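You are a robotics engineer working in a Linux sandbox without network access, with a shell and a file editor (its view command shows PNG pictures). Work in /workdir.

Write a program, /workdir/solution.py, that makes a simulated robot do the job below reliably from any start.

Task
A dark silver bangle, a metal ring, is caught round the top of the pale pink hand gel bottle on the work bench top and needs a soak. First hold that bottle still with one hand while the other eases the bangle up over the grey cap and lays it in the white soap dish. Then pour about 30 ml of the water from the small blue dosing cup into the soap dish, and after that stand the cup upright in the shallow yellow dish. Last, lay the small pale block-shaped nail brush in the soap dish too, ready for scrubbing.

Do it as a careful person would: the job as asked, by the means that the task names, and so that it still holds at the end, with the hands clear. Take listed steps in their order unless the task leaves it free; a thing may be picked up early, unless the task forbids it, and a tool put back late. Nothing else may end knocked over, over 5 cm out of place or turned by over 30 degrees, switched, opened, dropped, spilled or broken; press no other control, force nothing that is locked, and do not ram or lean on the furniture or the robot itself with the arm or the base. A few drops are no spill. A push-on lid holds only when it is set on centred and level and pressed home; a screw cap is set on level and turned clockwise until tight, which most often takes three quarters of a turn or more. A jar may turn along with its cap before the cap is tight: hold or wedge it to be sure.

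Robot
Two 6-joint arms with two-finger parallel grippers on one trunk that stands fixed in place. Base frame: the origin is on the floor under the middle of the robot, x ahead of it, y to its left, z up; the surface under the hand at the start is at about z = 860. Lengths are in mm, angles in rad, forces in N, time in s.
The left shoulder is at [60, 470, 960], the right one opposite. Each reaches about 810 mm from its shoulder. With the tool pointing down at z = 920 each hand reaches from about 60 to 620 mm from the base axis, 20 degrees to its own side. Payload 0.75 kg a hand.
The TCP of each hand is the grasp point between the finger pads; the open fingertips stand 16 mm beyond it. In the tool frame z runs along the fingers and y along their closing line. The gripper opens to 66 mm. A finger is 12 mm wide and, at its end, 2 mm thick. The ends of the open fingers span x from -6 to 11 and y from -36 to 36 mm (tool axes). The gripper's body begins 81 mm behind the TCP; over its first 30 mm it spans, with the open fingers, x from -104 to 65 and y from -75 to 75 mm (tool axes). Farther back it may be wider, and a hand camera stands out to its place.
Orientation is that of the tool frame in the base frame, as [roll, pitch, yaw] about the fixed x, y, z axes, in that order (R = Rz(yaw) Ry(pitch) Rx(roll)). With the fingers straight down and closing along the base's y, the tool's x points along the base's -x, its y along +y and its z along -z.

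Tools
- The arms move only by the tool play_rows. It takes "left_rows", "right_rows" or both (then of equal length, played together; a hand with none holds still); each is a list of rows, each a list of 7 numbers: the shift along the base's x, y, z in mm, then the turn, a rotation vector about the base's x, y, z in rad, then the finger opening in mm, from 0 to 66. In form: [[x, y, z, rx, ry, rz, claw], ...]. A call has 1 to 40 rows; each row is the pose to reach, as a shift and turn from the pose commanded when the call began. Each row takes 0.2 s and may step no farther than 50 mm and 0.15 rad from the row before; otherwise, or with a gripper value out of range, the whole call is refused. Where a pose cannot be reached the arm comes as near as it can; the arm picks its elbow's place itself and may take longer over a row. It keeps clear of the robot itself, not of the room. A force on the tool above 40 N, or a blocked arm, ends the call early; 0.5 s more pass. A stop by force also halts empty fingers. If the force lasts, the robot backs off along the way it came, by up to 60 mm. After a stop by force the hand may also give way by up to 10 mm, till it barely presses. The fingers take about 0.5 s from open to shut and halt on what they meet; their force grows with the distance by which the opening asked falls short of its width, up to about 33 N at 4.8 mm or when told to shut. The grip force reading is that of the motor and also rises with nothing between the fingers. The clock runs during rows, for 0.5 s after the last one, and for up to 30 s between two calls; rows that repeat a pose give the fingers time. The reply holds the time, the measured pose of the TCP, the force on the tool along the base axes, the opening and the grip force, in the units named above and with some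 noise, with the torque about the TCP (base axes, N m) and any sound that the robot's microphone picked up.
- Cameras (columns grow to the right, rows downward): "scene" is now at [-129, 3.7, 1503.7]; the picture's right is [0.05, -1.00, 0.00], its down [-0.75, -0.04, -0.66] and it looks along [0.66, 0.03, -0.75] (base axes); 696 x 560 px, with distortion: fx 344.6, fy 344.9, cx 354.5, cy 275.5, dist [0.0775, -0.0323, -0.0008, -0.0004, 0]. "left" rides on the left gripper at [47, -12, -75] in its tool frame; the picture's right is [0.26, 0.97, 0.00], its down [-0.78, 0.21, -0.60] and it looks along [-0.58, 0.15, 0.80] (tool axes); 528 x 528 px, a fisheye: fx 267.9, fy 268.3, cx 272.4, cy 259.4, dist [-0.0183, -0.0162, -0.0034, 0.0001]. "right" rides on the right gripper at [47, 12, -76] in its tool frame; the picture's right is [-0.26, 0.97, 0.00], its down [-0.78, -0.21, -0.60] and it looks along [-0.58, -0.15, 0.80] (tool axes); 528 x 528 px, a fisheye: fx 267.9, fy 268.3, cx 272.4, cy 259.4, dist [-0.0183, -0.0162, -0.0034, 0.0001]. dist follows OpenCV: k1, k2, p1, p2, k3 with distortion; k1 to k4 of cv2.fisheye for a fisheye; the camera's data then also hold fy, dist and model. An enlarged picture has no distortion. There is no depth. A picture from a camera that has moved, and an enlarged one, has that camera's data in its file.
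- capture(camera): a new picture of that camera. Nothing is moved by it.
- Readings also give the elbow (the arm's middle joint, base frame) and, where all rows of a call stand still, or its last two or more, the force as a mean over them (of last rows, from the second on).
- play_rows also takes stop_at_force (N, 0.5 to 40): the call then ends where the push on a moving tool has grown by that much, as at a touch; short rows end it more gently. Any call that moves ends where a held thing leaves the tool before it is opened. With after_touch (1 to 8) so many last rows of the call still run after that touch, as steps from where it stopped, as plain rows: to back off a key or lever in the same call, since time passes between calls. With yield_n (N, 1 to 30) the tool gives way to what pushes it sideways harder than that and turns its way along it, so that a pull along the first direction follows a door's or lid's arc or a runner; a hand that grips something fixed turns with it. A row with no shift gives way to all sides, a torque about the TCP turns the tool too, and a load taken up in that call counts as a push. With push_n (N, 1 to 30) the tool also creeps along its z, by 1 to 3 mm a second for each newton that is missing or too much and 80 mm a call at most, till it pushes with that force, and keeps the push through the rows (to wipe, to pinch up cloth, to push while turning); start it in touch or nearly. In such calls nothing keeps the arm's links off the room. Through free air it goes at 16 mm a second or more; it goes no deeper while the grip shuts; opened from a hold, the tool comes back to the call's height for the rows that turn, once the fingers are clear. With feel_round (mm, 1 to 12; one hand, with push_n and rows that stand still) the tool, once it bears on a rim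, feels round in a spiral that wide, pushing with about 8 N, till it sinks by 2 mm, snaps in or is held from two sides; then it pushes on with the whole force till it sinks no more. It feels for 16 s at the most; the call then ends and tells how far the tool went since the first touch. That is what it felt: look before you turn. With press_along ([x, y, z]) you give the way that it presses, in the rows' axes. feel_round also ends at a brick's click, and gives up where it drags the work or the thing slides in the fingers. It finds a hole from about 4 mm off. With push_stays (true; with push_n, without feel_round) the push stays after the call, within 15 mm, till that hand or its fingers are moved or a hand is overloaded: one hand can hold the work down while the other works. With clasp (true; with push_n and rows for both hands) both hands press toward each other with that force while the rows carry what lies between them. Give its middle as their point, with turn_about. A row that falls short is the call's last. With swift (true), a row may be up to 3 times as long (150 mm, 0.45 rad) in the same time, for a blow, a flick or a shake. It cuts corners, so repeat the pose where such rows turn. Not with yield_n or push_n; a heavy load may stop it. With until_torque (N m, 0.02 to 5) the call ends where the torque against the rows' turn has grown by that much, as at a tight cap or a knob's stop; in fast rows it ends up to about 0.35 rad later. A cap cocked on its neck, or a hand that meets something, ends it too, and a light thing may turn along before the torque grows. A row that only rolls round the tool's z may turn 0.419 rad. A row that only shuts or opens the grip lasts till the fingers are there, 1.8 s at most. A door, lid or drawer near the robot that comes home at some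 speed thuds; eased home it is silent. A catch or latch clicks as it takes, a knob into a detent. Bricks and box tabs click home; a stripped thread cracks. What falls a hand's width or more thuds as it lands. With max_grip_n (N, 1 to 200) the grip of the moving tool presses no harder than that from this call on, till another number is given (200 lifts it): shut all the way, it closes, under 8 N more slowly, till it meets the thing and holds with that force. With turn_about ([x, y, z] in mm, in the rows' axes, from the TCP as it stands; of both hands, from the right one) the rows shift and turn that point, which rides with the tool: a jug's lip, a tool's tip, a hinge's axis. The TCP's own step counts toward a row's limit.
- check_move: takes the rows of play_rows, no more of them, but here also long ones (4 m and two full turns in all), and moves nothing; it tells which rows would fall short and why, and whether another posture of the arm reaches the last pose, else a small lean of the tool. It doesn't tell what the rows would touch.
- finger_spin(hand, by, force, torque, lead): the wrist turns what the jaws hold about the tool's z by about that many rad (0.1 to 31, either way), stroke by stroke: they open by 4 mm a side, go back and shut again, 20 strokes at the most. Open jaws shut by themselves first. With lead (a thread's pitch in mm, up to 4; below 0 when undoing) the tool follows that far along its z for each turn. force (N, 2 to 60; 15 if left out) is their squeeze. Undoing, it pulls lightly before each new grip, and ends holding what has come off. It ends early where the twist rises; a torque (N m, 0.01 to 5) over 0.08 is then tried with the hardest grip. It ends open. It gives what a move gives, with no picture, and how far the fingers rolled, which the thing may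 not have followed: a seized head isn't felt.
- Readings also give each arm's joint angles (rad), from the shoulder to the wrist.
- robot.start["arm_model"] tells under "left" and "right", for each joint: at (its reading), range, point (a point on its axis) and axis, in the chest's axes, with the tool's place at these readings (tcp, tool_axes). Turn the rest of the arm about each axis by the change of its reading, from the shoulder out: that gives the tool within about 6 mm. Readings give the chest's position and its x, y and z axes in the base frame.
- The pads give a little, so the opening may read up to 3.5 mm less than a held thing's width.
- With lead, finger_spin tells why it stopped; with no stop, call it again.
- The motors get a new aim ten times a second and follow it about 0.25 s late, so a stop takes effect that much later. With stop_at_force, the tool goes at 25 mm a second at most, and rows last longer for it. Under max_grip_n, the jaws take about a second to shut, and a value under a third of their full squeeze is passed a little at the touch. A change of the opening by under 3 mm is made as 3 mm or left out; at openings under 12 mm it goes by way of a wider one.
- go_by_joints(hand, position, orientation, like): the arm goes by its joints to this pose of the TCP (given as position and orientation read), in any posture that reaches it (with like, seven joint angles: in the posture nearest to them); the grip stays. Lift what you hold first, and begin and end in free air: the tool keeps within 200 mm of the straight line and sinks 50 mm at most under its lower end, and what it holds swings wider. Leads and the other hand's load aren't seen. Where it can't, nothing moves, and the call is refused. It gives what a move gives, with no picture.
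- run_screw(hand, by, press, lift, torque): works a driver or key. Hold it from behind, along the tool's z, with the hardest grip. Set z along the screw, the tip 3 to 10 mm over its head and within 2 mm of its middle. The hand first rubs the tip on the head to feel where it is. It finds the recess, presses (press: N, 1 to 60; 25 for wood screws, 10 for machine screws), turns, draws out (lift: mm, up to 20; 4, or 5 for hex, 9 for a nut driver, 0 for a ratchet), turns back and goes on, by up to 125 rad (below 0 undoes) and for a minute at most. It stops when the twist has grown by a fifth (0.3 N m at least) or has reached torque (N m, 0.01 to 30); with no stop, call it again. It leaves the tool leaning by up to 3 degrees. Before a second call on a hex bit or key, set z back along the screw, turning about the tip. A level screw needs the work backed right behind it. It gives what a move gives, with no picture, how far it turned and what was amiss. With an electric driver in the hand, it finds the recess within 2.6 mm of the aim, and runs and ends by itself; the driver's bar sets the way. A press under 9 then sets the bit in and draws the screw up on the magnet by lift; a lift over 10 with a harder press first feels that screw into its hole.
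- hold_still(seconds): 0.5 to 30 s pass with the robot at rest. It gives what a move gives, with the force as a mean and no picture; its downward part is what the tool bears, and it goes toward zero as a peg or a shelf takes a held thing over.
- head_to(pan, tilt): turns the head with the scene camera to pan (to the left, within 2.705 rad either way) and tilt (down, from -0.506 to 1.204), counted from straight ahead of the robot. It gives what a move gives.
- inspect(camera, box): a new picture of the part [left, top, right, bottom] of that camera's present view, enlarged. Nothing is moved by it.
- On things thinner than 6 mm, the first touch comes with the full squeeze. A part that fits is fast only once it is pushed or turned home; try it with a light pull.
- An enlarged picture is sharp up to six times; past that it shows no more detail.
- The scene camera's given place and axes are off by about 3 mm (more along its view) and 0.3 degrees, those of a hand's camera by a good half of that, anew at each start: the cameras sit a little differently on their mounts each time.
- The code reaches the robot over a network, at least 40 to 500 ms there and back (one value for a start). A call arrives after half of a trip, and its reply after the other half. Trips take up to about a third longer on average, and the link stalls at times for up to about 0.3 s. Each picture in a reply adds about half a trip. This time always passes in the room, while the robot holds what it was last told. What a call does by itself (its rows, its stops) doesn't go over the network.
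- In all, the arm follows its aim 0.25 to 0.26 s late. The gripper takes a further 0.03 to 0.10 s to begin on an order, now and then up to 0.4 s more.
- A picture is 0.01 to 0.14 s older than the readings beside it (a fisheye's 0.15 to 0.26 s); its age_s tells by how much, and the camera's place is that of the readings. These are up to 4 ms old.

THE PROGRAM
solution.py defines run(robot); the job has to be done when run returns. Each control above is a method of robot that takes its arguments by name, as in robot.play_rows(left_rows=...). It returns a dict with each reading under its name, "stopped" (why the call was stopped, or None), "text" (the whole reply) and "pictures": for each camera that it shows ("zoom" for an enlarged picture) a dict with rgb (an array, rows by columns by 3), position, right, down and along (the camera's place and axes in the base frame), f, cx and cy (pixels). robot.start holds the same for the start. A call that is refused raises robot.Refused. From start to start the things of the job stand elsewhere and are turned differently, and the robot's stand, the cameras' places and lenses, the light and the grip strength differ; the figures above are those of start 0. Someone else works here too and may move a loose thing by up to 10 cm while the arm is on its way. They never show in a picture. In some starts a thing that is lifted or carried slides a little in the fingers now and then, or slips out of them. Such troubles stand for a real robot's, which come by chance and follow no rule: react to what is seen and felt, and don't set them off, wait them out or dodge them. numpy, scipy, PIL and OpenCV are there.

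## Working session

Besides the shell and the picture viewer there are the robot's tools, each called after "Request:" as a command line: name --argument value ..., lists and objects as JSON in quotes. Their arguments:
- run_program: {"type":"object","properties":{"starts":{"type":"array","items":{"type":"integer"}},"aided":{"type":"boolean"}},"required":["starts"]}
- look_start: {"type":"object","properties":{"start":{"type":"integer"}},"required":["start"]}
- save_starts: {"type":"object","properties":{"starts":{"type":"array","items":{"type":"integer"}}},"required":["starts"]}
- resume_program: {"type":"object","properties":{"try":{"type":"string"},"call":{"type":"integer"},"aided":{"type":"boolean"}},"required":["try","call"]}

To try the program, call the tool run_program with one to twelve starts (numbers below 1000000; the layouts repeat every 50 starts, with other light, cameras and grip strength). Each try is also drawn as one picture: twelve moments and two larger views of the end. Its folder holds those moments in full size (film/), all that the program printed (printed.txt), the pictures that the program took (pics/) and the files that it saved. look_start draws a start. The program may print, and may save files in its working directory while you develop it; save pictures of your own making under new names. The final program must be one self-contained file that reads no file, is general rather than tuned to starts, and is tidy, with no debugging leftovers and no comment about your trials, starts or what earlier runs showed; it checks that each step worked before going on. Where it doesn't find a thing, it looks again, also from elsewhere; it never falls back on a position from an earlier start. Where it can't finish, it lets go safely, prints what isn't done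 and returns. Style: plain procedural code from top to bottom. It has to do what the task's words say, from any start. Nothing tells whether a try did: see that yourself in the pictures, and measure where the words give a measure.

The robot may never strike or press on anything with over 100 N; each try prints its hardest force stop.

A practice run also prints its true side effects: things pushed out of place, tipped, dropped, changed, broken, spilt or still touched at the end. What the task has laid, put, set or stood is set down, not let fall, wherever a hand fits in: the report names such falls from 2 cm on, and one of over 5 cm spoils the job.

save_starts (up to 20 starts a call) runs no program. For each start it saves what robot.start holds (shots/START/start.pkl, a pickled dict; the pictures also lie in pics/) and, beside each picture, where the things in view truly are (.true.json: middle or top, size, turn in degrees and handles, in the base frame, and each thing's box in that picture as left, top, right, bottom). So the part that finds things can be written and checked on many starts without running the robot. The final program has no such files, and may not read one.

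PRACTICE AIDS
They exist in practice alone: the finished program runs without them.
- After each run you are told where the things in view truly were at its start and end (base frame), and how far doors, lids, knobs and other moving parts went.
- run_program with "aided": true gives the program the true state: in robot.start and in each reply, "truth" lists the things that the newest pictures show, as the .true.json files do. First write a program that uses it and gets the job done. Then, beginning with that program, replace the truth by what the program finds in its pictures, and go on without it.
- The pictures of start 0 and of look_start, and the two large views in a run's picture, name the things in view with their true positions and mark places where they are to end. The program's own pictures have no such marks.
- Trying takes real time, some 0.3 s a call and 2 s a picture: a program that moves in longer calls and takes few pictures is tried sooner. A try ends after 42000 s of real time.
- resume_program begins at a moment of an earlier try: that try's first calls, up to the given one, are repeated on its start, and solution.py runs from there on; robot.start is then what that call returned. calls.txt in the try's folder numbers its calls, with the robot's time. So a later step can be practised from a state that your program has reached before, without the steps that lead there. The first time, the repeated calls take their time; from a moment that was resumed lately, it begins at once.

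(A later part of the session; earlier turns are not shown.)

View /workdir/view/a.png

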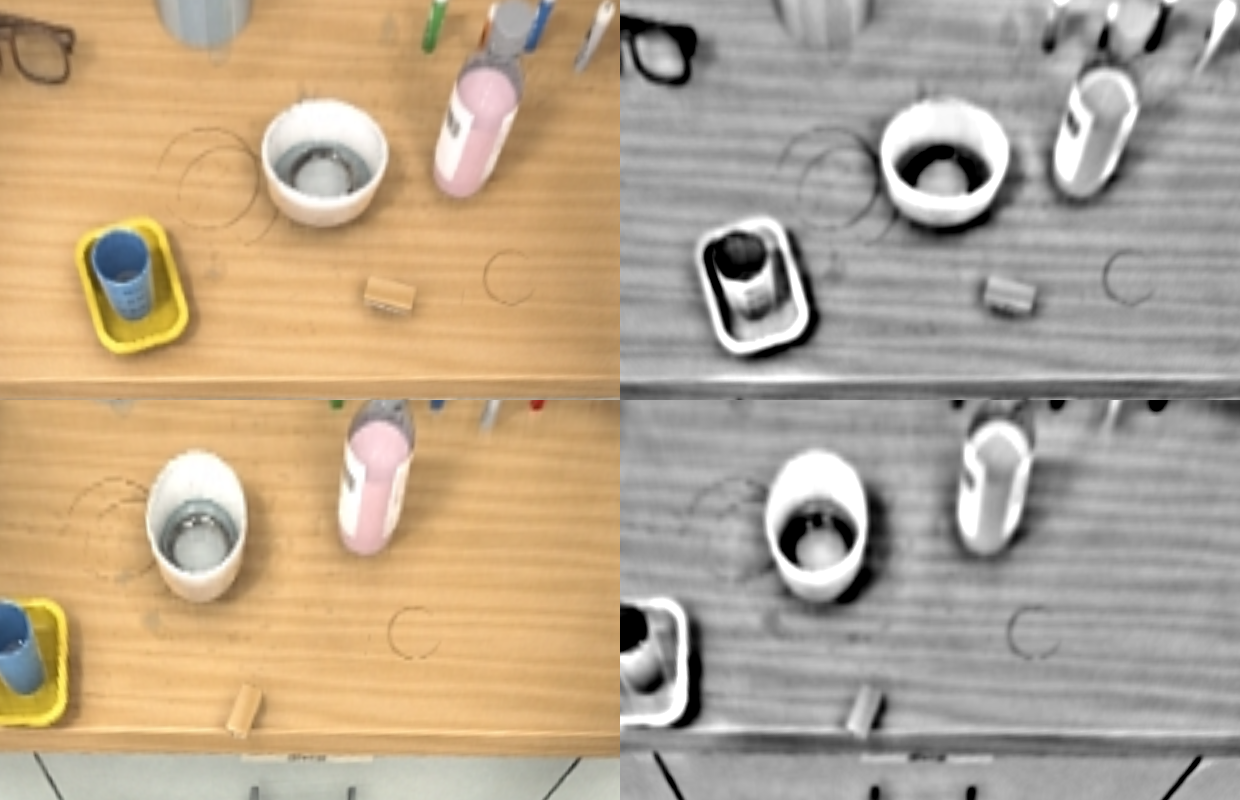

